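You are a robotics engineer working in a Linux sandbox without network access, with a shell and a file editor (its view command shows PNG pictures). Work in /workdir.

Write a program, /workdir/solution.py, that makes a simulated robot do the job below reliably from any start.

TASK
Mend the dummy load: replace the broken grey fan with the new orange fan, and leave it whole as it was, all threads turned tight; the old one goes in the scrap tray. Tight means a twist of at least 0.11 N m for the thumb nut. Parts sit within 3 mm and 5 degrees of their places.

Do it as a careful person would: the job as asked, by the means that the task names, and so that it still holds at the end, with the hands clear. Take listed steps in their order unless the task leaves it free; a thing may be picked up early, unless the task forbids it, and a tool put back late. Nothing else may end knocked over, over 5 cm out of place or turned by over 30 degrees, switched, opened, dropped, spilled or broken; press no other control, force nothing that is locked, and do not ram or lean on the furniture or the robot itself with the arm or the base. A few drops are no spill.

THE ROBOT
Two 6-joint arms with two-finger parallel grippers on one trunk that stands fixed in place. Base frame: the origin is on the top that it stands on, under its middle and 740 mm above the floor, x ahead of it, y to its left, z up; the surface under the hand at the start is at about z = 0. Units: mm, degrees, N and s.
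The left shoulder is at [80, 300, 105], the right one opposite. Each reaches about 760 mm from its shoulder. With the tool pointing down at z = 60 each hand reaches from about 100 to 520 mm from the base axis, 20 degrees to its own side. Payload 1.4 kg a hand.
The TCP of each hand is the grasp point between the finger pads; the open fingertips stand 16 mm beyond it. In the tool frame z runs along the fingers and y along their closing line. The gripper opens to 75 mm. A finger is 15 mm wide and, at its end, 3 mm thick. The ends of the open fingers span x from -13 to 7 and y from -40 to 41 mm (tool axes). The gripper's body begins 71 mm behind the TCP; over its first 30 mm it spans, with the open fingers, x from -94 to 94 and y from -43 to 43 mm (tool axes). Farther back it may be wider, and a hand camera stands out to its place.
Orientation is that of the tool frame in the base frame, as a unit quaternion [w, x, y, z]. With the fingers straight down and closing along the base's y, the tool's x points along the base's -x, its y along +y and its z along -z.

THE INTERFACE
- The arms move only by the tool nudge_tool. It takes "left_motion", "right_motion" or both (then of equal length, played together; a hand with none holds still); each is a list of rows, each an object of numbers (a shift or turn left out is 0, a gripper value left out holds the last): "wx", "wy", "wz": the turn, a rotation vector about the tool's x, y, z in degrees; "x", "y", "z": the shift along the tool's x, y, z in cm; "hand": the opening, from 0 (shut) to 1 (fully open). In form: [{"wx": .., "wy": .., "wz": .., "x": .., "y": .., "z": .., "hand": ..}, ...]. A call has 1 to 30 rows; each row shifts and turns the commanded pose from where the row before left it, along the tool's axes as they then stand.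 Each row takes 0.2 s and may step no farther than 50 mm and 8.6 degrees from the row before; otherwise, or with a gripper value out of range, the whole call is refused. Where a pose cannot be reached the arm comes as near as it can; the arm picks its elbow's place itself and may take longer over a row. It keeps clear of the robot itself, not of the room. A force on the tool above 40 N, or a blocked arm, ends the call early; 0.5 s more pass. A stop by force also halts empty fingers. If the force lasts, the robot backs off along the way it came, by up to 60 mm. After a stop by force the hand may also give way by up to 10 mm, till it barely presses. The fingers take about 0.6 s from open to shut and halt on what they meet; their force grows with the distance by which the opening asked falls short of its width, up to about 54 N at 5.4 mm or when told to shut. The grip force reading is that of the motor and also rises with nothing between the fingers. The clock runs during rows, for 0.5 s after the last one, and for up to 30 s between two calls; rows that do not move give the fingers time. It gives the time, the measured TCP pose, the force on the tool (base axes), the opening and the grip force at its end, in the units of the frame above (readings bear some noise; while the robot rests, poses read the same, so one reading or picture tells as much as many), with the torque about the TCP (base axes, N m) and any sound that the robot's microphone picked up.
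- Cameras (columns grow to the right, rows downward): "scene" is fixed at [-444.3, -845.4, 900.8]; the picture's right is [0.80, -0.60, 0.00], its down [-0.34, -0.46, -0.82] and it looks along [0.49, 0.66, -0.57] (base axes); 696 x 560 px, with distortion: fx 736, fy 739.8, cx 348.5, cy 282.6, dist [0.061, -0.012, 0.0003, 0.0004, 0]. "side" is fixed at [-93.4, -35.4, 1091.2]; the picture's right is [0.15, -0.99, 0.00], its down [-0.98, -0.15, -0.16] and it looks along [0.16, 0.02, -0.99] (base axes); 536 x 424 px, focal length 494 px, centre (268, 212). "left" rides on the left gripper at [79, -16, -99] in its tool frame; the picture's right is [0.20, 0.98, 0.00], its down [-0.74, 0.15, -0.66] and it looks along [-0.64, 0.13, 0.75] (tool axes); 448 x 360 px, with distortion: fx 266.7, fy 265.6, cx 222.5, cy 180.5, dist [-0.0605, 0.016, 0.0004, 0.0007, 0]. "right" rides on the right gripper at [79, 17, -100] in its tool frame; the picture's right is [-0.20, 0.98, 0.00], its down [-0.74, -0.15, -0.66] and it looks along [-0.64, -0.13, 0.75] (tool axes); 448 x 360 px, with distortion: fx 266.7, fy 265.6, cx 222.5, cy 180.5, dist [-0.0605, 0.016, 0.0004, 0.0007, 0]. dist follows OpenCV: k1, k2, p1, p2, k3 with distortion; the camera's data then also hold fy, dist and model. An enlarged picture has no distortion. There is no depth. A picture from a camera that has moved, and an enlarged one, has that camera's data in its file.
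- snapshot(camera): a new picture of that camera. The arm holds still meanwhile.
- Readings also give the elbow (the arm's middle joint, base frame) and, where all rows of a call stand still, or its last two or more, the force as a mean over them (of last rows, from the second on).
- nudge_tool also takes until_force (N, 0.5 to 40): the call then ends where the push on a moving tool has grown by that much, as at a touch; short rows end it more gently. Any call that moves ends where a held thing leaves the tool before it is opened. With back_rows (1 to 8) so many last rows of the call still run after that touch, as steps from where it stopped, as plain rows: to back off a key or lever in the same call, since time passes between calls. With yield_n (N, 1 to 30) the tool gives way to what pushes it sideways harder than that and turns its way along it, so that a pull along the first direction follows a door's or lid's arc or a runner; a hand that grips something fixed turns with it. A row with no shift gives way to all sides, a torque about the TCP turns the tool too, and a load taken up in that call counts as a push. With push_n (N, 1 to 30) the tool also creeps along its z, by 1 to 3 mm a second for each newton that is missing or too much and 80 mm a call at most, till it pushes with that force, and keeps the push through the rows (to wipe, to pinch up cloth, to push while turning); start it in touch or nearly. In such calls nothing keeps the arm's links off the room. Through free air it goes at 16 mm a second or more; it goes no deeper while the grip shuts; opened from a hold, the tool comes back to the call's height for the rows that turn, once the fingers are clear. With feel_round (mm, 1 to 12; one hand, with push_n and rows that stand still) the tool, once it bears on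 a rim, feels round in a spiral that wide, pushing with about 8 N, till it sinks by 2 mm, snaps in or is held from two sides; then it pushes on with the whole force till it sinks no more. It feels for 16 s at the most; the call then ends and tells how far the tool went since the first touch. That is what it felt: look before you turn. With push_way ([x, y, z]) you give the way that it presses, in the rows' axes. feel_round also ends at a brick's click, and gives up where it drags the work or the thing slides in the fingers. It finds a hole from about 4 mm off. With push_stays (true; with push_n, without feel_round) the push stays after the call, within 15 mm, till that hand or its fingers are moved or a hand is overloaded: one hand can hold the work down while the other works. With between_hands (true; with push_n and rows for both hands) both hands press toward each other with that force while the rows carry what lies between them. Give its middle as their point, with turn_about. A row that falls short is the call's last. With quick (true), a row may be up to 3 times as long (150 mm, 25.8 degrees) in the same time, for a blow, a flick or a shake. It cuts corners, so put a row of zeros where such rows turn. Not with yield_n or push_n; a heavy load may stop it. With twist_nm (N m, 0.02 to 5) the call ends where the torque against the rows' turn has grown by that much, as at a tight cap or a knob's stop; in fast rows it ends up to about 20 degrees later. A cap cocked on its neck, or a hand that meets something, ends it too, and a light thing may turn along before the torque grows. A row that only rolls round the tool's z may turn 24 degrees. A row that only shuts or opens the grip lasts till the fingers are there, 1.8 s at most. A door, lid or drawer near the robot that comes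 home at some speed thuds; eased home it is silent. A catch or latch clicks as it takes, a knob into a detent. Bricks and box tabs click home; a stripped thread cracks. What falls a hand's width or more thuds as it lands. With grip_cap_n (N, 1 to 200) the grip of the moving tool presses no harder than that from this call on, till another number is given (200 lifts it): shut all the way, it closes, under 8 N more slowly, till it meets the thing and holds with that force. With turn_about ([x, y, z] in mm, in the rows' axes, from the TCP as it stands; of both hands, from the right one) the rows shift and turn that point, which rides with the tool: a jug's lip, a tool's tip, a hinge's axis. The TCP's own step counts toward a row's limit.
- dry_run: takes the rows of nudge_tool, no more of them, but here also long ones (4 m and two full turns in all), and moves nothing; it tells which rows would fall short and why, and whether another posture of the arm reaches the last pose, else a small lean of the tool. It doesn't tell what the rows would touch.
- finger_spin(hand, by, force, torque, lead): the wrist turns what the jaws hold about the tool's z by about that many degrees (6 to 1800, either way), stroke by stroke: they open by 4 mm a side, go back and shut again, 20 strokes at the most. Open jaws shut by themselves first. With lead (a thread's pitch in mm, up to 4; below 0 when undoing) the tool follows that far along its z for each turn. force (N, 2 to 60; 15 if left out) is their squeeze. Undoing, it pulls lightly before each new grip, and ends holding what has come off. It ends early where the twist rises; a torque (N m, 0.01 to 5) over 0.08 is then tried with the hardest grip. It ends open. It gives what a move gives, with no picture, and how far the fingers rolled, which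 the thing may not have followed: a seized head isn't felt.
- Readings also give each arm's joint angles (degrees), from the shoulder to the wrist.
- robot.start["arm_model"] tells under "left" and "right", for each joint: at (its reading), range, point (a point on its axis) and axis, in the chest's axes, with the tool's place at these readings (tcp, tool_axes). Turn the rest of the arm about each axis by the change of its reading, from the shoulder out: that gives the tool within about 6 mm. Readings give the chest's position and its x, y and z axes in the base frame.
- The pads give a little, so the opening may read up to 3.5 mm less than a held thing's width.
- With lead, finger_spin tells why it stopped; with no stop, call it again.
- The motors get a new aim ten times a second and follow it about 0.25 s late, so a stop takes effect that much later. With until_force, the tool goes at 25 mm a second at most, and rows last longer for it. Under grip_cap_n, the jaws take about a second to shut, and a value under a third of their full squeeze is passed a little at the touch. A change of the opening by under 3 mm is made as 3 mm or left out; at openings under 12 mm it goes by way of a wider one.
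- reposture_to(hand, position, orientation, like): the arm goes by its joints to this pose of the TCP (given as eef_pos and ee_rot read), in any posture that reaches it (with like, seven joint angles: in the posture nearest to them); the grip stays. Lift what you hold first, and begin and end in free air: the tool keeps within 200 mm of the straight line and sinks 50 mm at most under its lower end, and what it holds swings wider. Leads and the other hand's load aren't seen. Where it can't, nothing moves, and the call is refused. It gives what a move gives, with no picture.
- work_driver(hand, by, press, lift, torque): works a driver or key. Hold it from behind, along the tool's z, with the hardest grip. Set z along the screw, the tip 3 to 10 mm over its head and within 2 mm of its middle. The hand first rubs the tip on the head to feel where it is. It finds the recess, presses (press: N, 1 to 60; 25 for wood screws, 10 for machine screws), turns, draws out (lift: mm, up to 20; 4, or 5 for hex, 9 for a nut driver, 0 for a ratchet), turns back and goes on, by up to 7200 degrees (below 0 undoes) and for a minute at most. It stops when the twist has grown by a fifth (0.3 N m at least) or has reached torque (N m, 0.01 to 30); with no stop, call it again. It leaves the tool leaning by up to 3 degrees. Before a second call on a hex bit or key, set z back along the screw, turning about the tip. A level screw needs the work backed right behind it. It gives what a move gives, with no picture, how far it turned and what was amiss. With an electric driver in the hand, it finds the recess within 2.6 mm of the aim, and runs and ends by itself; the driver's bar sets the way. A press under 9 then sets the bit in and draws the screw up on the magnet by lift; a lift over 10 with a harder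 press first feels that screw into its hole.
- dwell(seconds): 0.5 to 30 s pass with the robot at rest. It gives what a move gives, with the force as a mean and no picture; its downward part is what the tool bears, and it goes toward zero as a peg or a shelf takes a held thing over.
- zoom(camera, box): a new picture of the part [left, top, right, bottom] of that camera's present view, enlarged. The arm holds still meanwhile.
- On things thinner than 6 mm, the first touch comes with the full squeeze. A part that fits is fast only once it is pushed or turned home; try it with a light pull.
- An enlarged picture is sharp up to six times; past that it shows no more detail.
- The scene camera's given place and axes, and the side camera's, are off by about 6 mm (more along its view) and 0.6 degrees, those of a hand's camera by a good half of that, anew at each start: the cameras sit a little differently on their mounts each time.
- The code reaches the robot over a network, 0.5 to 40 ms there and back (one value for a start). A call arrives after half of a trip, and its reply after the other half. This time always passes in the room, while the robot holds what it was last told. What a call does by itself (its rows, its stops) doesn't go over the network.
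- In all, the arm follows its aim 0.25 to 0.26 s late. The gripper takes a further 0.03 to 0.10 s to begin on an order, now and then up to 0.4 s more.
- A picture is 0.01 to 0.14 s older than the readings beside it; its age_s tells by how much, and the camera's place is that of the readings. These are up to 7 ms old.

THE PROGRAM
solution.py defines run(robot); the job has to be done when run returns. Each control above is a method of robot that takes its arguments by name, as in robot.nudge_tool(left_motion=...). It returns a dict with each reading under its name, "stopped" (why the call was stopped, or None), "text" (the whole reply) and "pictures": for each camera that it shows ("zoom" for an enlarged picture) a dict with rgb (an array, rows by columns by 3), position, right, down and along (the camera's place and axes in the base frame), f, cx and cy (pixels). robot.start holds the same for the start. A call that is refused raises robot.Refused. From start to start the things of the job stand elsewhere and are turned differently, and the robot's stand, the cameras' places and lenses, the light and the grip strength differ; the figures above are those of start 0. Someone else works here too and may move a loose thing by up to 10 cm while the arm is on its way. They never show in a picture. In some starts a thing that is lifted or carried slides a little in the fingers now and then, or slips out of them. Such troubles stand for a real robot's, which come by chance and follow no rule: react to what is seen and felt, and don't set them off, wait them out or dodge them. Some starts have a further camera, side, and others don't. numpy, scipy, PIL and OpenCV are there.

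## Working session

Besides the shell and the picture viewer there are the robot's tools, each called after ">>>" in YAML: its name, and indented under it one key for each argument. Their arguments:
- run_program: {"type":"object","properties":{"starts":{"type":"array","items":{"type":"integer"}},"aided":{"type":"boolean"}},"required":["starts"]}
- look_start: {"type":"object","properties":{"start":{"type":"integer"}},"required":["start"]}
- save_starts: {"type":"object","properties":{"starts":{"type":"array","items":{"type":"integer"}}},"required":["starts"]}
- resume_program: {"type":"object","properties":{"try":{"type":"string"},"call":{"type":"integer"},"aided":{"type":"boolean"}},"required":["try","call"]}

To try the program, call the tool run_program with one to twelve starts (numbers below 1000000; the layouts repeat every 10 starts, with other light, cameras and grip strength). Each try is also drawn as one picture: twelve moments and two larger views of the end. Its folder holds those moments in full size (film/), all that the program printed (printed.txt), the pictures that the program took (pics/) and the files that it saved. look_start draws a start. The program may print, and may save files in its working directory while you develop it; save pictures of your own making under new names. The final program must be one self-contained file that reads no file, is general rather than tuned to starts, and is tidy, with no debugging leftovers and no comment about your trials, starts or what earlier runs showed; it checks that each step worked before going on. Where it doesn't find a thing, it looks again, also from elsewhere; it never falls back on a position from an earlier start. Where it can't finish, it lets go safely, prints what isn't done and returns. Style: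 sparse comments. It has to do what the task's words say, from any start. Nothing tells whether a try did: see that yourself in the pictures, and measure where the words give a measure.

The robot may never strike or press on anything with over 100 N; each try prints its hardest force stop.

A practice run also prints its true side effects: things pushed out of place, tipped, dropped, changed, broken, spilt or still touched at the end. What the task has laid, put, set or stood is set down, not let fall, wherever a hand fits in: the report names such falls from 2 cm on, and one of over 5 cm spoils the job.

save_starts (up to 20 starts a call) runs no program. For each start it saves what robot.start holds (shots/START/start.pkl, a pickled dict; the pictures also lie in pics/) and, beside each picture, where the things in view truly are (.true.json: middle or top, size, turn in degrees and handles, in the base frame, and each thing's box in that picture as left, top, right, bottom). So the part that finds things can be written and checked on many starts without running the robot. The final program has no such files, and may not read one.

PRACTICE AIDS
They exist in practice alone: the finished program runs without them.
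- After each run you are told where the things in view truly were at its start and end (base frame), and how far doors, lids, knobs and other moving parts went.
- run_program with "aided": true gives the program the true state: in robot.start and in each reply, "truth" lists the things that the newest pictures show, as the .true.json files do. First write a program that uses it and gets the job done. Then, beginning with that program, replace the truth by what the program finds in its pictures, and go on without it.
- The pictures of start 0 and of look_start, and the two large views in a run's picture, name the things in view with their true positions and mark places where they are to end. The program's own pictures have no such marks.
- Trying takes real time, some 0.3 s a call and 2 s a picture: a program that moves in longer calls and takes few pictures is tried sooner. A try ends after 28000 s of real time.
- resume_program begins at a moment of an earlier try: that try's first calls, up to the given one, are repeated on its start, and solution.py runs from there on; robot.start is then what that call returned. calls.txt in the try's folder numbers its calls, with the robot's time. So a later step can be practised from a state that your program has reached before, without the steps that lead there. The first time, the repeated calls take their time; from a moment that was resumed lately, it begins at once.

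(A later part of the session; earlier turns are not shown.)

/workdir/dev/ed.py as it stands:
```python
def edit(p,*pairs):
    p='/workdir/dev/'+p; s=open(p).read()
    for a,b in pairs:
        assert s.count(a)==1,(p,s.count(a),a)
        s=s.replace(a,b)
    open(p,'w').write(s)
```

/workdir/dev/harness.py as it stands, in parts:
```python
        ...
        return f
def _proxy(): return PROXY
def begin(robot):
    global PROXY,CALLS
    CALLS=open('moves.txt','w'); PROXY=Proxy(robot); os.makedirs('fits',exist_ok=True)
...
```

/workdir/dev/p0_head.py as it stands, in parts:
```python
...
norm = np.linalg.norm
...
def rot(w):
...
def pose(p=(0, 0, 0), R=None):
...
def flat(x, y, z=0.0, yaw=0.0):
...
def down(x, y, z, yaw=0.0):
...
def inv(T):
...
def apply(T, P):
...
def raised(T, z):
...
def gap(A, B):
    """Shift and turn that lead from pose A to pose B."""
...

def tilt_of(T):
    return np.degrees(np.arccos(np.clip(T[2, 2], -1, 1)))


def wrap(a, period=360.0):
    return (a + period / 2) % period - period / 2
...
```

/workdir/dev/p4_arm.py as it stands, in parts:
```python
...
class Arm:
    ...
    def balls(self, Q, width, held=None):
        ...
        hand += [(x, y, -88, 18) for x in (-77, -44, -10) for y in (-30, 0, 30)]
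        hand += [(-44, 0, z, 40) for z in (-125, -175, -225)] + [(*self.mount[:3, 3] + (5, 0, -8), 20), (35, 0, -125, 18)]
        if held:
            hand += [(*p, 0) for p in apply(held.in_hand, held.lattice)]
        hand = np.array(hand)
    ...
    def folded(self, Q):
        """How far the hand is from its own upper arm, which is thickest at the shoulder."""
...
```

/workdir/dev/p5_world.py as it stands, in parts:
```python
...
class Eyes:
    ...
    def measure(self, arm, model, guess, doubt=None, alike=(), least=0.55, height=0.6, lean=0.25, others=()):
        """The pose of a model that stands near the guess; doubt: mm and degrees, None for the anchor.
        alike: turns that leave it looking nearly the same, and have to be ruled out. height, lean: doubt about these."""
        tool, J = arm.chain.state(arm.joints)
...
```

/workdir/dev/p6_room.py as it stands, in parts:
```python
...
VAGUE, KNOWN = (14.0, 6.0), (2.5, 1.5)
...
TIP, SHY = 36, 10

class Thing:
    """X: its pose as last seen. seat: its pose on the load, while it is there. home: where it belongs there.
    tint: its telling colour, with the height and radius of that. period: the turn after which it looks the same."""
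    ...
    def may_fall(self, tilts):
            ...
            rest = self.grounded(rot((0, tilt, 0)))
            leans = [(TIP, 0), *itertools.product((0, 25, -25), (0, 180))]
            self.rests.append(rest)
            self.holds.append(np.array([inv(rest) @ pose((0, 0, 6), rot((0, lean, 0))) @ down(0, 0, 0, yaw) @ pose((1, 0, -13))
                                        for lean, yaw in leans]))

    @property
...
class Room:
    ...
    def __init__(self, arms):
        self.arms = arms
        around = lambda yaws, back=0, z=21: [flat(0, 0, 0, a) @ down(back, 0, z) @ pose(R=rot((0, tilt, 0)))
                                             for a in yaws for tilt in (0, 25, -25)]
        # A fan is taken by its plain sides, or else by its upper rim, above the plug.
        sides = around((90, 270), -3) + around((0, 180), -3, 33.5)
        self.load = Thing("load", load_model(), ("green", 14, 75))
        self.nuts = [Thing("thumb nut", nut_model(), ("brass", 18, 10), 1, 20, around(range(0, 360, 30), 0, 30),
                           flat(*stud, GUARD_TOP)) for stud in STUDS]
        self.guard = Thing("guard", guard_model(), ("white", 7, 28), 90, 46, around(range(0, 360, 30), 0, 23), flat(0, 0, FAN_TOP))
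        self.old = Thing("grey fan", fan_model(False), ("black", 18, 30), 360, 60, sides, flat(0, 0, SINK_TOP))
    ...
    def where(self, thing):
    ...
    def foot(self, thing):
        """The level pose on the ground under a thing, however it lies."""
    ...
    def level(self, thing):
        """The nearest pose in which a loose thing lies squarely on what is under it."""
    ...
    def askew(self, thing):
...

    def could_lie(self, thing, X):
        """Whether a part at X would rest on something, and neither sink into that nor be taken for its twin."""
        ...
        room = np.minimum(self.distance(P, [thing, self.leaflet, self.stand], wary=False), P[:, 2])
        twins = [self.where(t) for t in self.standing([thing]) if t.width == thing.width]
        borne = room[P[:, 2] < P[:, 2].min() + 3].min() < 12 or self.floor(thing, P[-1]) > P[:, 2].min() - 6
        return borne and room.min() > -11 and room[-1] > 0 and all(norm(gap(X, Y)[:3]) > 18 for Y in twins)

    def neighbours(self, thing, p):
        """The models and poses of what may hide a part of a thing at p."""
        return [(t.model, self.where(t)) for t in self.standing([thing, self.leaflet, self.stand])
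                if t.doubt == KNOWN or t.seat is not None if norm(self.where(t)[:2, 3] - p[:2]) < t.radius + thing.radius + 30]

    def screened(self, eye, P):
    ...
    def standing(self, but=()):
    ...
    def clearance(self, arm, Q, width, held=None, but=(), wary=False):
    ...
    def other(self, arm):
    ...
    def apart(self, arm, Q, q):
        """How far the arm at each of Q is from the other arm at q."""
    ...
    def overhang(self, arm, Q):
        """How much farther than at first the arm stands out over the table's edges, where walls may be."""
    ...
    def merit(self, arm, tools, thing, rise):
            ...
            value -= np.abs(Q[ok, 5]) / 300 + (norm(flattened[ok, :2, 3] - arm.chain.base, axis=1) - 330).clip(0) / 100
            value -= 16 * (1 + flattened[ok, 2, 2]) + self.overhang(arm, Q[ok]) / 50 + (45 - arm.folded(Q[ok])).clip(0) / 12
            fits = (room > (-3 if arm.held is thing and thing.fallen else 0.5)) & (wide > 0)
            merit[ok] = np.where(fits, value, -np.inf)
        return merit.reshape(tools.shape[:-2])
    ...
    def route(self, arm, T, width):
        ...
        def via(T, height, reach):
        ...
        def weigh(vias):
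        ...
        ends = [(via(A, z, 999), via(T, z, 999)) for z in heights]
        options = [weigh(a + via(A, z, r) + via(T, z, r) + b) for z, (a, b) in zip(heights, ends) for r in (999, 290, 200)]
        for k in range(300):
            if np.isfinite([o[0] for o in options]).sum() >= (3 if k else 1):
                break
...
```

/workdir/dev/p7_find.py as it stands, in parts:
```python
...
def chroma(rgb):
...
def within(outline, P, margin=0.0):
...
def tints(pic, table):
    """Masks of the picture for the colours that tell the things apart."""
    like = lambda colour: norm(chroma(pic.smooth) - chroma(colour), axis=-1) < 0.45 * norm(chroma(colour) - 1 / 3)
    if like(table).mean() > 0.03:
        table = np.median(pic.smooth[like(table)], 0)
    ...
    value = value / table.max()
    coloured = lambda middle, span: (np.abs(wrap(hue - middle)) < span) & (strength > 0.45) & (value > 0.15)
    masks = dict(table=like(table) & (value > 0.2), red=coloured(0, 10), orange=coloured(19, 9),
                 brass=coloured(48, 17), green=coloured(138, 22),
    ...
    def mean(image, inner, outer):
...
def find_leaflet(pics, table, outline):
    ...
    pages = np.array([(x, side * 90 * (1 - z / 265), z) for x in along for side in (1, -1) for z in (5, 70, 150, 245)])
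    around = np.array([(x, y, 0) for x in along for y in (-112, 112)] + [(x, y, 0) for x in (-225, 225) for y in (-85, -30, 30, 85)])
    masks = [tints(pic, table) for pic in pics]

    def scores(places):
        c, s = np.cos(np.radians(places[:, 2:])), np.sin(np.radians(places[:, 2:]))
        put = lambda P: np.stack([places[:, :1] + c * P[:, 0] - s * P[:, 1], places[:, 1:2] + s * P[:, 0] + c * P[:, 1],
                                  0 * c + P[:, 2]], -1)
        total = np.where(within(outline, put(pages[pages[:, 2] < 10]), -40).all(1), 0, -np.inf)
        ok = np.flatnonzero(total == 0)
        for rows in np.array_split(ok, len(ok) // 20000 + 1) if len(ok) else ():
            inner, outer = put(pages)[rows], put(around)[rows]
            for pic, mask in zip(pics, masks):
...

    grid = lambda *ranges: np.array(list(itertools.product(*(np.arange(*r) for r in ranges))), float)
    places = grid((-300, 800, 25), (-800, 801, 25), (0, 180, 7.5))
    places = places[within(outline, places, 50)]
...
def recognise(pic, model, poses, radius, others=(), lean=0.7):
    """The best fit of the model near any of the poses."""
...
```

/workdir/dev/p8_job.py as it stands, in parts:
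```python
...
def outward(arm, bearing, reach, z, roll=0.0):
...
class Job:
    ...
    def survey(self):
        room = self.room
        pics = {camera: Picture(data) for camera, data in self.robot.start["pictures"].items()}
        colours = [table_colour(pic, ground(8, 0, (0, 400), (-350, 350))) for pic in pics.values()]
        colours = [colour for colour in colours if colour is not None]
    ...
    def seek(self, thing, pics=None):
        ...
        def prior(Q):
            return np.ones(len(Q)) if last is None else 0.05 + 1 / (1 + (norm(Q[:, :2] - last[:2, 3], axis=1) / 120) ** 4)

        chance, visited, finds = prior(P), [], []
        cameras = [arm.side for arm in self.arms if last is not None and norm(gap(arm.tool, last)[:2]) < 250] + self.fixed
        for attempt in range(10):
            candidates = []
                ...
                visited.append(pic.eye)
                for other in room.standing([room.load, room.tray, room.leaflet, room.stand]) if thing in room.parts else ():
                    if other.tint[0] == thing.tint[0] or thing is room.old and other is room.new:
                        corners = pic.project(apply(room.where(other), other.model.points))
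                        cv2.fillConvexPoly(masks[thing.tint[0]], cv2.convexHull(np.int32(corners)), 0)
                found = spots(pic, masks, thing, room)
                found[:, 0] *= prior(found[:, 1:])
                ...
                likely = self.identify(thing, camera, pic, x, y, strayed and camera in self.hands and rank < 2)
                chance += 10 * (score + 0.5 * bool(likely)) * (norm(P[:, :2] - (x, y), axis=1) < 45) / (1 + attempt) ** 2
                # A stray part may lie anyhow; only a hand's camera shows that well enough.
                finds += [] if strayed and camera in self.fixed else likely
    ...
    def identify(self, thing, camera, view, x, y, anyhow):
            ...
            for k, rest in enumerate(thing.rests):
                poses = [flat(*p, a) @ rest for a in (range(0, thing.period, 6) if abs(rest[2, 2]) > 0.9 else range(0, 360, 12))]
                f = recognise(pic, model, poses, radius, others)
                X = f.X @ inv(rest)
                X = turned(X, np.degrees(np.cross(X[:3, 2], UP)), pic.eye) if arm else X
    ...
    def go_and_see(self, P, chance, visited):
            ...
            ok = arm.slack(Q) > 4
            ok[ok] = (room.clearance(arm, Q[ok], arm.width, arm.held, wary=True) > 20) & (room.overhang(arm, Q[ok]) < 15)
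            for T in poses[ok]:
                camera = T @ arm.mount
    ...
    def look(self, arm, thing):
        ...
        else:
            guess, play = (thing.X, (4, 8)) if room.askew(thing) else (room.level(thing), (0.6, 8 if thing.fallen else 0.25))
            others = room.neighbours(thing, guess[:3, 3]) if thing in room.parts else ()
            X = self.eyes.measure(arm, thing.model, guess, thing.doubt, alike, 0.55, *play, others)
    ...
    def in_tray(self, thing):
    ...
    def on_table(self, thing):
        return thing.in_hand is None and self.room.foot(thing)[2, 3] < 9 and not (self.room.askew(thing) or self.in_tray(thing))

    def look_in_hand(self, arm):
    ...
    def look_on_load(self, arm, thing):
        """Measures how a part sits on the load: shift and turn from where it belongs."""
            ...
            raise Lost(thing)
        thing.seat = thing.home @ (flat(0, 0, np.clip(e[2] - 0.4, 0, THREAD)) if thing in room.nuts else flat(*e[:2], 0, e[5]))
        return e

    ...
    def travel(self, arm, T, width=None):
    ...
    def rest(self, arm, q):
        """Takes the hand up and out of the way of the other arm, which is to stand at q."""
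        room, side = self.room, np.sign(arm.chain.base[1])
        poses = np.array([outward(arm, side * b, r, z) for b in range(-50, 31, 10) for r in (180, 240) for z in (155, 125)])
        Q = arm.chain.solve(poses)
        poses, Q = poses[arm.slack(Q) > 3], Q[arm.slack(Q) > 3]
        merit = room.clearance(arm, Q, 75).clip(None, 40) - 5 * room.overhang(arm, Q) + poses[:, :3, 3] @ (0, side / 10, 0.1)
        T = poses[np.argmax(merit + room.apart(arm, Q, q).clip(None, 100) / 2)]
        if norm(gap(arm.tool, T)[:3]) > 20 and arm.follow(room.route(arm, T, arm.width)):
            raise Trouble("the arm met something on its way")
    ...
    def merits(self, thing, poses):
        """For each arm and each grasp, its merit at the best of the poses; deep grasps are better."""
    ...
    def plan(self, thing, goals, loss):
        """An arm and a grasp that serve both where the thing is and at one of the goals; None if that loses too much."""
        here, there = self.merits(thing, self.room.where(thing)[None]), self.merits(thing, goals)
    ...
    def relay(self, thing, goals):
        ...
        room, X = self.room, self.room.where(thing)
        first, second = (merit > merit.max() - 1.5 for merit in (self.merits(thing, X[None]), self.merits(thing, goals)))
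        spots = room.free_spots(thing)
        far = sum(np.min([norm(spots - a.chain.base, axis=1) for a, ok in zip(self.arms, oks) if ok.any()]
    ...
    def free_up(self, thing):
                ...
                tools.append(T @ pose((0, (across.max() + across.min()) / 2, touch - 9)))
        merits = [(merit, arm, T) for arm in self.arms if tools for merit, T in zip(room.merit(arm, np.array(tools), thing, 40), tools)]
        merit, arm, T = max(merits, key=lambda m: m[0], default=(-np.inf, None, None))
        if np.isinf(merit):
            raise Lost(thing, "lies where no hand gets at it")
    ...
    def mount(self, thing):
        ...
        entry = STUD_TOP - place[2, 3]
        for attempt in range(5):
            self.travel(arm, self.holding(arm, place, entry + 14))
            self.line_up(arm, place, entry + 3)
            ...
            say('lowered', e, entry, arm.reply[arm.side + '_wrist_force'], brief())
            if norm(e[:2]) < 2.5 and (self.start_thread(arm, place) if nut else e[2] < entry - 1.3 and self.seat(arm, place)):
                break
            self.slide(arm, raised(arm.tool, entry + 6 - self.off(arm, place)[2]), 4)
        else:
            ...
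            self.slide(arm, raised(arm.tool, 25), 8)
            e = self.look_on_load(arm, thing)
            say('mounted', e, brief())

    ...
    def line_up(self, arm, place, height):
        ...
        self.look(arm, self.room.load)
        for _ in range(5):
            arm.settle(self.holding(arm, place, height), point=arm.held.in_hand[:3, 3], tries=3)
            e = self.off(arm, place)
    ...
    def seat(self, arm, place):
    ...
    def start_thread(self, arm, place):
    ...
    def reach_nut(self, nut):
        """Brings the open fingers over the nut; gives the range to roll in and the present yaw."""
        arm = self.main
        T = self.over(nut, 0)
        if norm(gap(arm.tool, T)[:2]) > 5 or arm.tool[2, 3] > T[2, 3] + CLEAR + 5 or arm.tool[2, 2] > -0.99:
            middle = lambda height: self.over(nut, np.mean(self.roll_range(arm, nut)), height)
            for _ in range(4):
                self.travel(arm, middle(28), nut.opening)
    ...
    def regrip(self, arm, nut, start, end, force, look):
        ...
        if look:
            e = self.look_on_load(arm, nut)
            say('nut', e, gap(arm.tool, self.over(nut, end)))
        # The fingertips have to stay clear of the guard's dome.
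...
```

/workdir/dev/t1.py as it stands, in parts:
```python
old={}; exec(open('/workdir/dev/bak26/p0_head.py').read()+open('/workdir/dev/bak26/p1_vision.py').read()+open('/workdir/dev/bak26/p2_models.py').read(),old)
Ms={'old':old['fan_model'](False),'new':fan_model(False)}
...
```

```bash
cd /workdir/dev; python3 - <<'E'
from ed import edit
edit('p0_head.py',('''def tilt_of(T):
    return np.degrees(np.arccos(np.clip(T[2, 2], -1, 1)))


''',''))
edit('harness.py',("def _proxy(): return PROXY\n","def _proxy(): return PROXY\ndef tilt_of(T): return np.degrees(np.arccos(np.clip(T[2,2],-1,1)))\n"))
edit('p4_arm.py',('''        hand += [(-44, 0, z, 40) for z in (-125, -175, -225)] + [(*self.mount[:3, 3] + (5, 0, -8), 20), (35, 0, -125, 18)]
''','''        hand += [(-44, 0, z, 40) for z in (-125, -175, -225)]
        hand += [(*self.mount[:3, 3] + (5, 0, -8), 20), (35, 0, -125, 18)]
'''))
edit('p5_world.py',('''alike: turns that leave it looking nearly the same, and have to be ruled out. height, lean: doubt about these."""''',
'''alike: turns that leave it looking nearly the same, to be ruled out. height, lean: doubt about these."""'''))
edit('p6_room.py',('''            leans = [(TIP, 0), *itertools.product((0, 25, -25), (0, 180))]
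            self.rests.append(rest)
            self.holds.append(np.array([inv(rest) @ pose((0, 0, 6), rot((0, lean, 0))) @ down(0, 0, 0, yaw) @ pose((1, 0, -13))
                                        for lean, yaw in leans]))
''','''            tools = [pose((0, 0, 6), rot((0, lean, 0))) @ down(0, 0, 0, yaw) @ pose((1, 0, -13))
                     for lean, yaw in [(TIP, 0), *itertools.product((0, 25, -25), (0, 180))]]
            self.rests.append(rest)
            self.holds.append(inv(rest) @ np.array(tools))
'''),
('''        around = lambda yaws, back=0, z=21: [flat(0, 0, 0, a) @ down(back, 0, z) @ pose(R=rot((0, tilt, 0)))
                                             for a in yaws for tilt in (0, 25, -25)]
        # A fan is taken by its plain sides, or else by its upper rim, above the plug.
        sides = around((90, 270), -3) + around((0, 180), -3, 33.5)
''','''        # A fan is taken by its plain sides, or else by its upper rim, above the plug.
        sides = from_above(21, (90, 270), -3) + from_above(33.5, (0, 180), -3)
'''),
('''1, 20, around(range(0, 360, 30), 0, 30),
                           flat(*stud, GUARD_TOP)) for stud in STUDS]
''','''1, 20, from_above(30), flat(*stud, GUARD_TOP))
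                     for stud in STUDS]
'''),
('around(range(0, 360, 30), 0, 23)','from_above(23)'),
('''class Thing:
''','''def from_above(z, yaws=range(0, 360, 30), back=0):
    return [flat(0, 0, 0, a) @ down(back, 0, z) @ pose(R=rot((0, lean, 0))) for a in yaws for lean in (0, 25, -25)]


class Thing:
'''),
('''        return [(t.model, self.where(t)) for t in self.standing([thing, self.leaflet, self.stand])
                if t.doubt == KNOWN or t.seat is not None if norm(self.where(t)[:2, 3] - p[:2]) < t.radius + thing.radius + 30]
''','''        known = [t for t in self.standing([thing, self.leaflet, self.stand]) if t.doubt == KNOWN or t.seat is not None]
        return [(t.model, self.where(t)) for t in known
                if norm(self.where(t)[:2, 3] - p[:2]) < t.radius + thing.radius + 30]
'''),
('''            value -= 16 * (1 + flattened[ok, 2, 2]) + self.overhang(arm, Q[ok]) / 50 + (45 - arm.folded(Q[ok])).clip(0) / 12
''','''            value -= 16 * (1 + flattened[ok, 2, 2]) + self.overhang(arm, Q[ok]) / 50
            value -= (45 - arm.folded(Q[ok])).clip(0) / 12
'''),
('''        options = [weigh(a + via(A, z, r) + via(T, z, r) + b) for z, (a, b) in zip(heights, ends) for r in (999, 290, 200)]
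''','''        options = [weigh(a + via(A, z, r) + via(T, z, r) + b)
                   for z, (a, b) in zip(heights, ends) for r in (999, 290, 200)]
'''))
edit('p7_find.py',('''    around = np.array([(x, y, 0) for x in along for y in (-112, 112)] + [(x, y, 0) for x in (-225, 225) for y in (-85, -30, 30, 85)])
''','''    around = np.array([*itertools.product(along, (-112, 112), [0]),
                       *itertools.product((-225, 225), (-85, -30, 30, 85), [0])])
'''),
('''    like = lambda colour: norm(chroma(pic.smooth) - chroma(colour), axis=-1) < 0.45 * norm(chroma(colour) - 1 / 3)
    if like''','''    def like(colour):
        return norm(chroma(pic.smooth) - chroma(colour), axis=-1) < 0.45 * norm(chroma(colour) - 1 / 3)

    def coloured(middle, span):
        return (np.abs(wrap(hue - middle)) < span) & (strength > 0.45) & (value > 0.15)

    if like'''),
('''    coloured = lambda middle, span: (np.abs(wrap(hue - middle)) < span) & (strength > 0.45) & (value > 0.15)
''',''),
('''        c, s = np.cos(np.radians(places[:, 2:])), np.sin(np.radians(places[:, 2:]))
        put = lambda P: np.stack([places[:, :1] + c * P[:, 0] - s * P[:, 1], places[:, 1:2] + s * P[:, 0] + c * P[:, 1],
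                                  0 * c + P[:, 2]], -1)
        total = np.where(within(outline, put(pages[pages[:, 2] < 10]), -40).all(1), 0, -np.inf)
''','''        total = np.where(within(outline, put(pages[pages[:, 2] < 10], places), -40).all(1), 0, -np.inf)
'''),
('''put(pages)[rows], put(around)[rows]''','''put(pages, places[rows]), put(around, places[rows])'''),
('''    def scores(places):
''','''    def grid(*ranges):
        return np.array(list(itertools.product(*(np.arange(*r) for r in ranges))), float)

    def put(P, places):
        x, y, yaw = places.T[..., None]
        c, s = np.cos(np.radians(yaw)), np.sin(np.radians(yaw))
        return np.stack([x + c * P[:, 0] - s * P[:, 1], y + s * P[:, 0] + c * P[:, 1], 0 * c + P[:, 2]], -1)

    def scores(places):
'''),
('''    grid = lambda *ranges: np.array(list(itertools.product(*(np.arange(*r) for r in ranges))), float)
''',''))
edit('p8_job.py',
('''            return np.ones(len(Q)) if last is None else 0.05 + 1 / (1 + (norm(Q[:, :2] - last[:2, 3], axis=1) / 120) ** 4)
''','''            if last is None:
                return np.ones(len(Q))
            return 0.05 + 1 / (1 + (norm(Q[:, :2] - last[:2, 3], axis=1) / 120) ** 4)
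'''),
('''        cameras = [arm.side for arm in self.arms if last is not None and norm(gap(arm.tool, last)[:2]) < 250] + self.fixed
''','''        cameras = [a.side for a in self.arms if last is not None and norm(gap(a.tool, last)[:2]) < 250] + self.fixed
'''),
('''                for other in room.standing([room.load, room.tray, room.leaflet, room.stand]) if thing in room.parts else ():
                    if other.tint[0] == thing.tint[0] or thing is room.old and other is room.new:
                        corners = pic.project(apply(room.where(other), other.model.points))
                        cv2.fillConvexPoly(masks[thing.tint[0]], cv2.convexHull(np.int32(corners)), 0)
''','''                for twin in room.twins(thing):
                    corners = pic.project(apply(room.where(twin), twin.model.points))
                    cv2.fillConvexPoly(masks[thing.tint[0]], cv2.convexHull(np.int32(corners)), 0)
'''),
('''                chance += 10 * (score + 0.5 * bool(likely)) * (norm(P[:, :2] - (x, y), axis=1) < 45) / (1 + attempt) ** 2
''','''                near = norm(P[:, :2] - (x, y), axis=1) < 45
                chance[near] += 10 * (score + 0.5 * bool(likely)) / (1 + attempt) ** 2
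'''),
('''                poses = [flat(*p, a) @ rest for a in (range(0, thing.period, 6) if abs(rest[2, 2]) > 0.9 else range(0, 360, 12))]
                f = recognise(pic, model, poses, radius, others)
''','''                yaws = range(0, thing.period, 6) if abs(rest[2, 2]) > 0.9 else range(0, 360, 12)
                f = recognise(pic, model, [flat(*p, a) @ rest for a in yaws], radius, others)
'''),
('''            ok[ok] = (room.clearance(arm, Q[ok], arm.width, arm.held, wary=True) > 20) & (room.overhang(arm, Q[ok]) < 15)
''','''            ok[ok] = room.clearance(arm, Q[ok], arm.width, arm.held, wary=True) > 20
            ok[ok] = room.overhang(arm, Q[ok]) < 15
'''),
('''            guess, play = (thing.X, (4, 8)) if room.askew(thing) else (room.level(thing), (0.6, 8 if thing.fallen else 0.25))
''','''            guess, play = room.level(thing), (0.6, 8 if thing.fallen else 0.25)
            if room.askew(thing):
                guess, play = thing.X, (4, 8)
'''),
('''        return thing.in_hand is None and self.room.foot(thing)[2, 3] < 9 and not (self.room.askew(thing) or self.in_tray(thing))
''','''        room = self.room
        return thing.in_hand is None and room.foot(thing)[2, 3] < 9 and not (room.askew(thing) or self.in_tray(thing))
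'''),
('''        thing.seat = thing.home @ (flat(0, 0, np.clip(e[2] - 0.4, 0, THREAD)) if thing in room.nuts else flat(*e[:2], 0, e[5]))
''','''        if thing in room.nuts:
            thing.seat = raised(thing.home, np.clip(e[2] - 0.4, 0, THREAD))
        else:
            thing.seat = thing.home @ flat(*e[:2], 0, e[5])
'''),
('''        poses = np.array([outward(arm, side * b, r, z) for b in range(-50, 31, 10) for r in (180, 240) for z in (155, 125)])
''','''        poses = np.array([outward(arm, side * b, r, z)
                          for b in range(-50, 31, 10) for r in (180, 240) for z in (155, 125)])
'''),
('''        merit = room.clearance(arm, Q, 75).clip(None, 40) - 5 * room.overhang(arm, Q) + poses[:, :3, 3] @ (0, side / 10, 0.1)
        T = poses[np.argmax(merit + room.apart(arm, Q, q).clip(None, 100) / 2)]
''','''        merit = room.clearance(arm, Q, 75).clip(None, 40) + room.apart(arm, Q, q).clip(None, 100) / 2
        T = poses[np.argmax(merit - 5 * room.overhang(arm, Q) + poses[:, :3, 3] @ (0, side / 10, 0.1))]
'''),
('''"""An arm and a grasp that serve both where the thing is and at one of the goals; None if that loses too much."""''',
'''"""An arm and a grasp that serve both where the thing is and at a goal; None if that loses too much merit."""'''),
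('''        first, second = (merit > merit.max() - 1.5 for merit in (self.merits(thing, X[None]), self.merits(thing, goals)))
''','''        first, second = (m > m.max() - 1.5 for m in (self.merits(thing, X[None]), self.merits(thing, goals)))
'''),
('''        merits = [(merit, arm, T) for arm in self.arms if tools for merit, T in zip(room.merit(arm, np.array(tools), thing, 40), tools)]
''','''        merits = [(merit, arm, T) for arm in self.arms if tools
                  for merit, T in zip(room.merit(arm, np.array(tools), thing, 40), tools)]
'''),
('''        for attempt in range(5):
            self.travel(arm, self.holding''','''        for _ in range(5):
            self.travel(arm, self.holding'''),
('''            if norm(e[:2]) < 2.5 and (self.start_thread(arm, place) if nut else e[2] < entry - 1.3 and self.seat(arm, place)):
                break
''','''            entered = norm(e[:2]) < 2.5 and (nut or e[2] < entry - 1.3)
            if entered and (self.start_thread if nut else self.seat)(arm, place):
                break
'''),
('''            e = self.look_on_load(arm, thing)
            say('mounted\'''','''            e = self.look_on_load(arm, thing)  # dev
            say('mounted\''''),
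('''            e = self.look_on_load(arm, nut)
            say('nut\'''','''            e = self.look_on_load(arm, nut)  # dev
            say('nut\''''),
('''            middle = lambda height: self.over(nut, np.mean(self.roll_range(arm, nut)), height)
            for _ in range(4):''','''            for _ in range(4):'''),
('''        arm = self.main
        T = self.over(nut, 0)
''','''        def middle(height):
            return self.over(nut, np.mean(self.roll_range(arm, nut)), height)

        arm, T = self.main, self.over(nut, 0)
'''),
)
edit('p6_room.py',
('''        twins = [self.where(t) for t in self.standing([thing]) if t.width == thing.width]
        borne''','''        apart = all(norm(gap(X, self.where(twin))[:3]) > 18 for twin in self.twins(thing))
        borne'''),
('''room[-1] > 0 and all(norm(gap(X, Y)[:3]) > 18 for Y in twins)''','''room[-1] > 0 and apart'''),
('''    def could_lie(self''','''    def twins(self, thing):
        return [t for t in self.standing([thing]) if t in self.parts and t.width == thing.width]

    def could_lie(self'''))
E
cd /workdir; dev/final; awk 'length>120 {print FNR": "length": "$0}' solution.py; grep -n lambda solution.py | grep ' = lambda'; cat dev/mk; cat dev/plan.py | head -40
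```

```text
#!/bin/bash
# usage: dev/mk script.py  -> runs the library parts + util + script
cd /workdir; cat dev/p[0-8]_*.py dev/util.py "$1" > /tmp/run_$$.py; shift; python3 /tmp/run_$$.py "$@"; rm /tmp/run_$$.py
VERB='-v' in sys.argv
def say(*a): pass
def brief(): pass
class R:
    def __init__(s,st): s.start=st
    Refused=KeyError
LOG=[]
def tele(self,path,still=1,width=None,**o):
    self.q=np.array(path[-1])-self.offset; self.aim=self.q
    if self.slack(np.array(path)).min()<1: LOG.append('SLACK %.0f'%self.slack(np.array(path)).min())
    if width is not None: self.width=width
    return 'x' if o.get('twist_nm',1)<.2 else None
Arm.follow=tele; Arm.resync=lambda s:None; Arm.nudge=lambda s,*a,**k:None
def _set(s,T,*a,**k): s.go(T); return True
class _Z(dict):
    def __missing__(s,k): return [0,0,0]
Arm.reply=property(lambda s:_Z(),lambda s,v:None)
Arm.settle=_set
def _cal(s): s.calibrated=True; return 1
Arm.calibrate=_cal
Eyes.measure=lambda s,arm,model,guess,*a,**k:guess
Eyes.in_hand=lambda s,*a,**k:True
class PJ(Job):
    def take(s,arm,thing,grasp):
        def g(w,f=None): arm.width=w or thing.width
        arm.grip=g; LOG.append(f'{arm.side[0]}:{thing.name[:5]}'+('/' if grasp[2,2]>-.99 else '')+('^' if grasp[2,3]>30 else '')+'f%d'%arm.folded(arm.chain.solve(s.room.where(thing)@grasp)[None])[0]); Job.take(s,arm,thing,grasp)
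    def bear_down(s,arm,T): s.slide(arm,T); LOG.append('@%d,%d'%(T[0,3],T[1,3]))
    def unscrew(s,nut):
        arm=s.main
        def g(w,f=None): arm.width=w or 20
        arm.grip=g; Job.unscrew(s,nut)
    def rest(s,arm,q):
        Job.rest(s,arm,q); LOG.append('rest:%s%d,%d'%(arm.side[0],*arm.tool[:2,3]))
    def start_thread(s,arm,place):
        a=heading(arm.tool); g=arm.grip; arm.grip=lambda *a:0; Job.start_thread(s,arm,place); arm.grip=g; LOG.append('s%d'%((a-heading(arm.tool))%360)); return True
    def screw(s,nut):
        arm=s.main
        def g(w,f=None): arm.width=w or 20
        arm.grip=g; Job.screw(s,nut)
    def tighten(s,*a): return True
```

```bash
cd /workdir/dev; python3 - <<'E'
from ed import edit
edit('p8_job.py',("for twin in room.twins(thing):","for twin in () if thing is room.new else room.twins(thing):"))
E
cd /workdir; sed -n 40,100p dev/plan.py; (time timeout 550 dev/mk dev/plan.py 0) 2>&1 | tail -30 | cut -c1-260
```

```text
    def tighten(s,*a): return True
    def look_on_load(s,arm,thing): return gap(thing.home,thing.seat)*(thing not in s.room.nuts)
    def twist(s,arm): return 1
    def bare(s,*a): return True
    def travel(s,arm,T,width=None):
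        Job.travel(s,arm,T,width)
_route=Room.route
def route(s,arm,T,width):
    try: p=_route(s,arm,T,width)
    except Trouble:
        def who(q):
            P,rad=arm.balls(q[None],max(width,arm.width),arm.held)
            d={t.name:(s.distance(P,[u for u in s.things if u is not t])-rad)[0] for t in s.standing()}
            k=min(d,key=lambda k:d[k].min()); return f'{k} {d[k].min():.0f} ball {d[k].argmin()} all {s.clearance(arm,q[None],width,arm.held,wary=True)[0]:.0f} q {q.round()}'
        LOG.append(f'\n   from {arm.tool[:3,3].round()} [{who(arm.joints)}]\n   to {T[:3,3].round()} [{who(arm.chain.solve(T))}]\n'); raise
    c=s.clearance(arm,p,max(width,arm.width),arm.held,wary=True)
    o=s.overhang(arm,p).max()
    if o>15: LOG.append(f'(o{o:.0f})')
    if c.min()<8: LOG.append(f'(c{c.min():.0f})')
    return p
Room.route=route
def setup(n,rng=None):
    st=start_of(n); j=PJ(R(st)); r=j.room
    for a in j.arms:
        def g(w,f=None,a=a): a.width=w or 20
        a.grip=g
    for t,name in((r.load,'dummy load'),(r.new,'new orange fan'),(r.tray,'scrap tray'),(r.leaflet,'fan leaflet')):
        t.X=true_pose(st,name) if any(x['name']==name for x in st['truth']) else flat(-180,20,0,90)
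    r.table=table_outline([Picture(st['pictures'][k]) for k in('scene','side')],np.array([70.,110,110]))
    if rng is not None:
        for t in (r.load,r.new,r.tray):
            X0=t.X
            for _ in range(200):
                t.X=flat(*(X0[:2,3]+rng.uniform(-70,70,2)),0,rng.uniform(0,360)); P=apply(t.X,t.lattice)
                if r.distance(P,[t]).min()>10 and (P[:,:2]@r.table[:,:2].T+r.table[:,2]).max()<0 and min(norm(P[:,:2]-a.chain.base,axis=1).min() for a in j.arms)>100: break
            else: t.X=X0
    j.eyes.move_anchor(r.load.X,VAGUE); return j
if __name__=='__main__':
  import traceback
  seeds=[int(a) for a in sys.argv[1:] if a.isdigit()] or [0]
  for seed in seeds:
   for n in range(10):
    j=setup(n,np.random.default_rng(seed*100+n) if seed else None); LOG.clear(); t=time.time()
    try:
        j.choose_main(); LOG.append(f'main={j.main.side[0]} {[int(np.ptp(j.roll_range(j.main,u))) for u in j.room.nuts]}')
        for name,f,thing in j.steps()[1:]: f(thing)
    except Trouble as e:
        LOG.append(f'FAIL {f.__name__} {e} load {j.room.load.X[:2,3]} new {j.room.new.X[:2,3]} tray {j.room.tray.X[:2,3]}')
        if VERB: traceback.print_exc()
    print(seed,n,f'{time.time()-t:.0f}s',' '.join(LOG))
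0 0 5s main=l [240, 248] (c-12) @280,99 @239,220 l:guardf50 @379,379 l:grey f83 (c4) @207,349 r:orang/^f18 @122,-61 l:orangf153 rest:r267,-419 l:guardf122 l:thumbf124 (c8) s203 l:thumbf45 (c8) s175
0 1 8s main=l [240, 248] (c8) (c7) @259,159 @280,100 l:guardf72 @219,499 l:grey f101 (c4) @237,304 l:orang/^f174 @97,500 l:orang^f47 l:guardf67 l:thumbf90 (c8) s174 l:thumbf124 (c8) s188
0 2 4s main=l [240, 240] @279,120 @219,140 l:guardf115 @219,399 r:grey f130 (c4) @285,-204 l:orangf36 l:guardf51 l:thumbf96 (c8) s174 l:thumbf84 (c8) s195
0 3 5s main=l [240, 248] (o41) @220,180 (o41) (o20) @279,440 l:guardf91 @279,99 l:grey f93 (c4) @428,535 l:orangf134 @138,22 l:orang^f129 l:guardf137 l:thumbf50 (o24) (c8) s195 l:thumbf66 (c8) s188
0 4 4s main=l [248, 240] (o29) @259,460 @319,439 l:guardf83 (o50) @139,-79 l:grey f119 (o55) (c4) @431,502 l:orang^f68 (o25) (o23) l:guardf166 (o50) (o50) l:thumbf61 (c8) s188 l:thumbf102 (o29) (c8) s181
0 5 3s main=l [240, 240] (o24) @219,419 (o24) @300,179 l:guardf80 @299,479 l:grey f82 (c4) @483,502 l:orang^f102 (c7) l:guardf115 l:thumbf63 (o42) (o42) (c8) s202 l:thumbf97 (c8) s189
0 6 4s main=r [240, 240] (c8) @259,-120 @219,-200 r:guardf96 @319,-439 l:grey f161 (c4) @253,258 r:orangf44 r:guardf101 r:thumbf75 (c8) s175 r:thumbf46 (c8) s195
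0 7 3s main=l [240, 248] @219,120 (o21) @239,379 l:guardf75 @239,0 l:grey f76 (c4) @363,488 l:orang^f41 l:guardf130 l:thumbf45 (c8) s202 l:thumbf46 (c8) s188
0 8 4s main=r [248, 248] (c-21) @260,-239 @279,-80 r:guardf47 @239,-360 r:grey f37 rest:l267,419 (c4) @169,167 r:orangf166 r:guardf47 r:thumbf47 (c8) s181 r:thumbf133 (c8) s196
0 9 7s main=l [248, 248] (c-27) @259,200 @280,100 l:guardf59 @380,380 l:grey f52 (c8) @218,407 l:orangf165 l:guardf122 l:thumbf77 (c8) s195 l:thumbf125 (c8) s182

real	0m47.799s
user	0m55.546s
sys	0m0.553s
```

```bash
cd /workdir; dev/final; cp solution.py dev/final_037.py; wc -l solution.py; grep -n "say(\|brief()\|checkpoint\|traceback" solution.py
```

```text
2092 solution.py
```

>>> run_program:
  starts: [70,71,72,73,74,75,76,77,78,79]

```text
start 70: the program ran to its end; ended at 828 s after 553 calls; force stops 0; side effects: none; picture: runs/037_start70/film.png
truly, at the start (base frame, mm): dummy load middle [172.0, 105.0, 41.0], turned -97.0 degrees; new orange fan middle [28.0, -119.0, 13.0], turned 65.0 degrees; white fan guard middle [172.0, 105.0, 81.0], turned -97.0 degrees; thumb nut middle [151.0, 133.0, 88.0], turned -97.0 degrees; thumb nut middle [194.0, 77.0, 88.0], turned -97.0 degrees; broken grey fan middle [169.0, 106.0, 61.0], turned -97.0 degrees; scrap tray top [209.0, 352.0, 4.0], turned -61.0 degrees; scrap tray middle [209.0, 352.0, 14.0], turned -61.0 degrees; fan leaflet middle [460.0, 53.0, 133.0], turned -82.0 degrees
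truly, at the end (base frame, mm): dummy load middle [172.0, 105.0, 41.0], turned -97.0 degrees; new orange fan middle [168.0, 106.0, 61.0], turned -97.0 degrees; white fan guard middle [172.0, 106.0, 80.0], turned -97.0 degrees; thumb nut middle [151.0, 134.0, 88.0], turned 170.0 degrees; thumb nut middle [194.0, 77.0, 88.0], turned 23.0 degrees; broken grey fan middle [204.0, 349.0, 17.0], turned -30.0 degrees; scrap tray top [209.0, 352.0, 4.0], turned -61.0 degrees; scrap tray middle [209.0, 352.0, 14.0], turned -61.0 degrees; fan leaflet middle [460.0, 53.0, 133.0], turned -82.0 degrees
Done: the orange fan is in, the guard and the nuts are back on, the grey fan is in the tray.

start 71: the program ran to its end; ended at 869 s after 553 calls; force stops 0; side effects: none; picture: runs/037_start71/film.png
truly, at the start (base frame, mm): dummy load middle [171.0, 69.0, 41.0], turned -62.0 degrees; new orange fan middle [101.0, -149.0, 13.0], turned -140.0 degrees; white fan guard middle [171.0, 69.0, 81.0], turned -62.0 degrees; thumb nut middle [137.0, 79.0, 88.0], turned -62.0 degrees; thumb nut middle [205.0, 58.0, 88.0], turned -62.0 degrees; broken grey fan middle [168.0, 67.0, 61.0], turned -62.0 degrees; scrap tray top [236.0, 324.0, 4.0], turned -78.0 degrees; scrap tray middle [236.0, 324.0, 14.0], turned -78.0 degrees; fan leaflet middle [449.0, 195.0, 133.0], turned -94.0 degrees
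truly, at the end (base frame, mm): dummy load middle [171.0, 69.0, 41.0], turned -62.0 degrees; new orange fan middle [168.0, 68.0, 61.0], turned -62.0 degrees; white fan guard middle [171.0, 69.0, 80.0], turned -62.0 degrees; thumb nut middle [138.0, 79.0, 88.0], turned -105.0 degrees; thumb nut middle [205.0, 58.0, 88.0], turned 85.0 degrees; broken grey fan middle [238.0, 310.0, 17.0], turned 132.0 degrees; scrap tray top [236.0, 324.0, 4.0], turned -78.0 degrees; scrap tray middle [236.0, 324.0, 14.0], turned -78.0 degrees; fan leaflet middle [449.0, 195.0, 133.0], turned -94.0 degrees
Done: the orange fan is in, the guard and the nuts are back on, the grey fan is in the tray.

start 72: the program ran to its end; ended at 750 s after 519 calls; force stops 0; side effects: none; picture: runs/037_start72/film.png
truly, at the start (base frame, mm): dummy load middle [190.0, 20.0, 41.0], turned 137.0 degrees; new orange fan middle [233.0, 248.0, 13.0], turned 10.0 degrees; white fan guard middle [190.0, 20.0, 81.0], turned 137.0 degrees; thumb nut middle [225.0, 21.0, 88.0], turned 137.0 degrees; thumb nut middle [155.0, 18.0, 88.0], turned 137.0 degrees; broken grey fan middle [192.0, 22.0, 61.0], turned 137.0 degrees; scrap tray top [277.0, -204.0, 4.0], turned 87.0 degrees; scrap tray middle [277.0, -204.0, 14.0], turned 87.0 degrees
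truly, at the end (base frame, mm): dummy load middle [190.0, 21.0, 41.0], turned 137.0 degrees; new orange fan middle [192.0, 24.0, 61.0], turned 137.0 degrees; white fan guard middle [190.0, 21.0, 80.0], turned 47.0 degrees; thumb nut middle [225.0, 22.0, 88.0], turned -91.0 degrees; thumb nut middle [155.0, 19.0, 88.0], turned -78.0 degrees; broken grey fan middle [291.0, -207.0, 17.0], turned 87.0 degrees; scrap tray top [277.0, -204.0, 4.0], turned 87.0 degrees; scrap tray middle [277.0, -204.0, 14.0], turned 87.0 degrees
Done: the orange fan is in, the guard and the nuts are back on, the grey fan is in the tray.

start 73: the program ran to its end; ended at 743 s after 509 calls; force stops 0; side effects: none; picture: runs/037_start73/film.png
truly, at the start (base frame, mm): dummy load middle [342.0, 303.0, 41.0], turned -79.0 degrees; new orange fan middle [135.0, 28.0, 13.0], turned 62.0 degrees; white fan guard middle [342.0, 303.0, 81.0], turned -79.0 degrees; thumb nut middle [313.0, 322.0, 88.0], turned -79.0 degrees; thumb nut middle [372.0, 283.0, 88.0], turned -79.0 degrees; broken grey fan middle [339.0, 302.0, 61.0], turned -79.0 degrees; scrap tray top [436.0, 555.0, 4.0], turned -111.0 degrees; fan leaflet middle [534.0, 117.0, 133.0], turned -124.0 degrees; scrap tray middle [436.0, 555.0, 14.0], turned -111.0 degrees
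truly, at the end (base frame, mm): dummy load middle [342.0, 303.0, 41.0], turned -79.0 degrees; new orange fan middle [338.0, 303.0, 61.0], turned -78.0 degrees; white fan guard middle [342.0, 303.0, 80.0], turned -79.0 degrees; thumb nut middle [313.0, 322.0, 88.0], turned -171.0 degrees; thumb nut middle [372.0, 283.0, 88.0], turned 79.0 degrees; broken grey fan middle [426.0, 542.0, 17.0], turned -141.0 degrees; scrap tray top [436.0, 555.0, 4.0], turned -111.0 degrees; scrap tray middle [436.0, 555.0, 14.0], turned -111.0 degrees; fan leaflet middle [534.0, 117.0, 133.0], turned -124.0 degrees
Done: the orange fan is in, the guard and the nuts are back on, the grey fan is in the tray.

start 74: the program ran to its end; ended at 768 s after 508 calls; force stops 0; side effects: none; picture: runs/037_start74/film.png
truly, at the start (base frame, mm): dummy load middle [332.0, 331.0, 41.0], turned -169.0 degrees; new orange fan middle [140.0, 47.0, 13.0], turned 89.0 degrees; white fan guard middle [332.0, 331.0, 81.0], turned -169.0 degrees; thumb nut middle [352.0, 361.0, 88.0], turned -169.0 degrees; thumb nut middle [313.0, 302.0, 88.0], turned -169.0 degrees; broken grey fan middle [332.0, 335.0, 61.0], turned -169.0 degrees; scrap tray top [446.0, 518.0, 4.0], turned -133.0 degrees; fan leaflet middle [479.0, 134.0, 133.0], turned -140.0 degrees; scrap tray middle [446.0, 518.0, 14.0], turned -133.0 degrees
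truly, at the end (base frame, mm): dummy load middle [332.0, 331.0, 41.0], turned -169.0 degrees; new orange fan middle [331.0, 335.0, 61.0], turned -169.0 degrees; white fan guard middle [332.0, 332.0, 80.0], turned -169.0 degrees; thumb nut middle [352.0, 361.0, 88.0], turned -50.0 degrees; thumb nut middle [312.0, 302.0, 88.0], turned 157.0 degrees; broken grey fan middle [431.0, 502.0, 17.0], turned -43.0 degrees; scrap tray top [446.0, 518.0, 4.0], turned -133.0 degrees; fan leaflet middle [479.0, 134.0, 133.0], turned -140.0 degrees; scrap tray middle [446.0, 518.0, 14.0], turned -133.0 degrees
Done: the orange fan is in, the guard and the nuts are back on, the grey fan is in the tray.

start 75: the program ran to its end; ended at 776 s after 528 calls; force stops 0; side effects: none; picture: runs/037_start75/film.png
truly, at the start (base frame, mm): dummy load middle [338.0, 317.0, 41.0], turned -99.0 degrees; new orange fan middle [212.0, 89.0, 13.0], turned 34.0 degrees; white fan guard middle [338.0, 317.0, 81.0], turned -99.0 degrees; thumb nut middle [318.0, 345.0, 88.0], turned -99.0 degrees; thumb nut middle [359.0, 288.0, 88.0], turned -99.0 degrees; broken grey fan middle [335.0, 317.0, 61.0], turned -99.0 degrees; scrap tray top [491.0, 497.0, 4.0], turned -128.0 degrees; scrap tray middle [491.0, 497.0, 14.0], turned -128.0 degrees; fan leaflet middle [463.0, 39.0, 133.0], turned -153.0 degrees
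truly, at the end (base frame, mm): dummy load middle [338.0, 317.0, 41.0], turned -99.0 degrees; new orange fan middle [335.0, 318.0, 61.0], turned -99.0 degrees; white fan guard middle [338.0, 317.0, 80.0], turned -99.0 degrees; thumb nut middle [318.0, 345.0, 88.0], turned -174.0 degrees; thumb nut middle [359.0, 288.0, 88.0], turned 115.0 degrees; broken grey fan middle [477.0, 486.0, 17.0], turned -158.0 degrees; scrap tray top [491.0, 497.0, 4.0], turned -128.0 degrees; scrap tray middle [491.0, 497.0, 14.0], turned -128.0 degrees; fan leaflet middle [463.0, 39.0, 133.0], turned -153.0 degrees
Done: the orange fan is in, the guard and the nuts are back on, the grey fan is in the tray.

start 76: the program ran to its end; ended at 788 s after 506 calls; force stops 0; side effects: none; picture: runs/037_start76/film.png
truly, at the start (base frame, mm): dummy load middle [170.0, -21.0, 41.0], turned -119.0 degrees; new orange fan middle [243.0, -321.0, 13.0], turned 28.0 degrees; white fan guard middle [170.0, -21.0, 81.0], turned -119.0 degrees; thumb nut middle [160.0, 13.0, 88.0], turned -119.0 degrees; thumb nut middle [179.0, -55.0, 88.0], turned -119.0 degrees; broken grey fan middle [167.0, -20.0, 61.0], turned -119.0 degrees; scrap tray top [256.0, 260.0, 4.0], turned -82.0 degrees; scrap tray middle [256.0, 260.0, 14.0], turned -82.0 degrees; fan leaflet middle [454.0, -116.0, 133.0], turned -92.0 degrees
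truly, at the end (base frame, mm): dummy load middle [169.0, -21.0, 41.0], turned -119.0 degrees; new orange fan middle [166.0, -20.0, 61.0], turned -119.0 degrees; white fan guard middle [169.0, -22.0, 80.0], turned -119.0 degrees; thumb nut middle [160.0, 13.0, 88.0], turned -5.0 degrees; thumb nut middle [179.0, -55.0, 88.0], turned -109.0 degrees; broken grey fan middle [249.0, 259.0, 17.0], turned -52.0 degrees; scrap tray top [256.0, 260.0, 4.0], turned -82.0 degrees; scrap tray middle [256.0, 260.0, 14.0], turned -82.0 degrees; fan leaflet middle [454.0, -116.0, 133.0], turned -92.0 degrees
Done: the orange fan is in, the guard and the nuts are back on, the grey fan is in the tray.

start 77: the program ran to its end; ended at 745 s after 486 calls; force stops 0; side effects: none; picture: runs/037_start77/film.png
truly, at the start (base frame, mm): dummy load middle [325.0, 254.0, 41.0], turned -112.0 degrees; new orange fan middle [105.0, 78.0, 13.0], turned 112.0 degrees; white fan guard middle [325.0, 254.0, 81.0], turned -112.0 degrees; thumb nut middle [311.0, 286.0, 88.0], turned -112.0 degrees; thumb nut middle [339.0, 221.0, 88.0], turned -112.0 degrees; broken grey fan middle [322.0, 255.0, 61.0], turned -112.0 degrees; scrap tray top [384.0, 493.0, 4.0], turned -167.0 degrees; scrap tray middle [384.0, 493.0, 14.0], turned -167.0 degrees; fan leaflet middle [563.0, 115.0, 133.0], turned -141.0 degrees
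truly, at the end (base frame, mm): dummy load middle [325.0, 254.0, 41.0], turned -112.0 degrees; new orange fan middle [321.0, 255.0, 61.0], turned -112.0 degrees; white fan guard middle [324.0, 254.0, 80.0], turned -112.0 degrees; thumb nut middle [311.0, 286.0, 88.0], turned -172.0 degrees; thumb nut middle [339.0, 221.0, 88.0], turned 41.0 degrees; broken grey fan middle [362.0, 488.0, 17.0], turned -77.0 degrees; scrap tray top [384.0, 493.0, 4.0], turned -167.0 degrees; scrap tray middle [384.0, 493.0, 14.0], turned -167.0 degrees; fan leaflet middle [563.0, 115.0, 133.0], turned -141.0 degrees
Done: the orange fan is in, the guard and the nuts are back on, the grey fan is in the tray.

start 78: the program ran to its end; ended at 748 s after 469 calls; force stops 0; side effects: none; picture: runs/037_start78/film.png
truly, at the start (base frame, mm): dummy load middle [184.0, -133.0, 41.0], turned -45.0 degrees; new orange fan middle [261.0, 52.0, 13.0], turned 66.0 degrees; white fan guard middle [184.0, -133.0, 81.0], turned -45.0 degrees; thumb nut middle [149.0, -133.0, 88.0], turned -45.0 degrees; thumb nut middle [219.0, -133.0, 88.0], turned -45.0 degrees; broken grey fan middle [182.0, -136.0, 61.0], turned -45.0 degrees; scrap tray top [172.0, 184.0, 4.0], turned -89.0 degrees; scrap tray middle [172.0, 184.0, 14.0], turned -89.0 degrees; fan leaflet middle [452.0, -41.0, 133.0], turned -98.0 degrees
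truly, at the end (base frame, mm): dummy load middle [184.0, -133.0, 41.0], turned -45.0 degrees; new orange fan middle [181.0, -136.0, 61.0], turned -45.0 degrees; white fan guard middle [184.0, -134.0, 80.0], turned -45.0 degrees; thumb nut middle [148.0, -133.0, 88.0], turned -55.0 degrees; thumb nut middle [219.0, -133.0, 88.0], turned -92.0 degrees; broken grey fan middle [175.0, 169.0, 17.0], turned 151.0 degrees; scrap tray top [172.0, 184.0, 4.0], turned -89.0 degrees; scrap tray middle [172.0, 184.0, 14.0], turned -89.0 degrees; fan leaflet middle [452.0, -41.0, 133.0], turned -98.0 degrees
Done: the orange fan is in, the guard and the nuts are back on, the grey fan is in the tray.

start 79: the program ran to its end; ended at 756 s after 474 calls; force stops 0; side effects: none; picture: runs/037_start79/film.png
truly, at the start (base frame, mm): dummy load middle [167.0, 124.0, 41.0], turned -68.0 degrees; new orange fan middle [186.0, -73.0, 13.0], turned 153.0 degrees; white fan guard middle [167.0, 124.0, 81.0], turned -68.0 degrees; thumb nut middle [135.0, 139.0, 88.0], turned -68.0 degrees; thumb nut middle [200.0, 110.0, 88.0], turned -68.0 degrees; broken grey fan middle [164.0, 123.0, 61.0], turned -68.0 degrees; scrap tray top [219.0, 392.0, 4.0], turned -90.0 degrees; scrap tray middle [219.0, 392.0, 14.0], turned -90.0 degrees; fan leaflet middle [463.0, 52.0, 133.0], turned -75.0 degrees
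truly, at the end (base frame, mm): dummy load middle [167.0, 125.0, 41.0], turned -68.0 degrees; new orange fan middle [164.0, 124.0, 61.0], turned -69.0 degrees; white fan guard middle [167.0, 125.0, 80.0], turned -69.0 degrees; thumb nut middle [135.0, 139.0, 88.0], turned -120.0 degrees; thumb nut middle [200.0, 110.0, 88.0], turned -118.0 degrees; broken grey fan middle [217.0, 405.0, 17.0], turned 0.0 degrees; scrap tray top [219.0, 392.0, 4.0], turned -90.0 degrees; scrap tray middle [219.0, 392.0, 14.0], turned -90.0 degrees; fan leaflet middle [463.0, 52.0, 133.0], turned -75.0 degrees
Done: the orange fan is in, the guard and the nuts are back on, the grey fan is in the tray.
```

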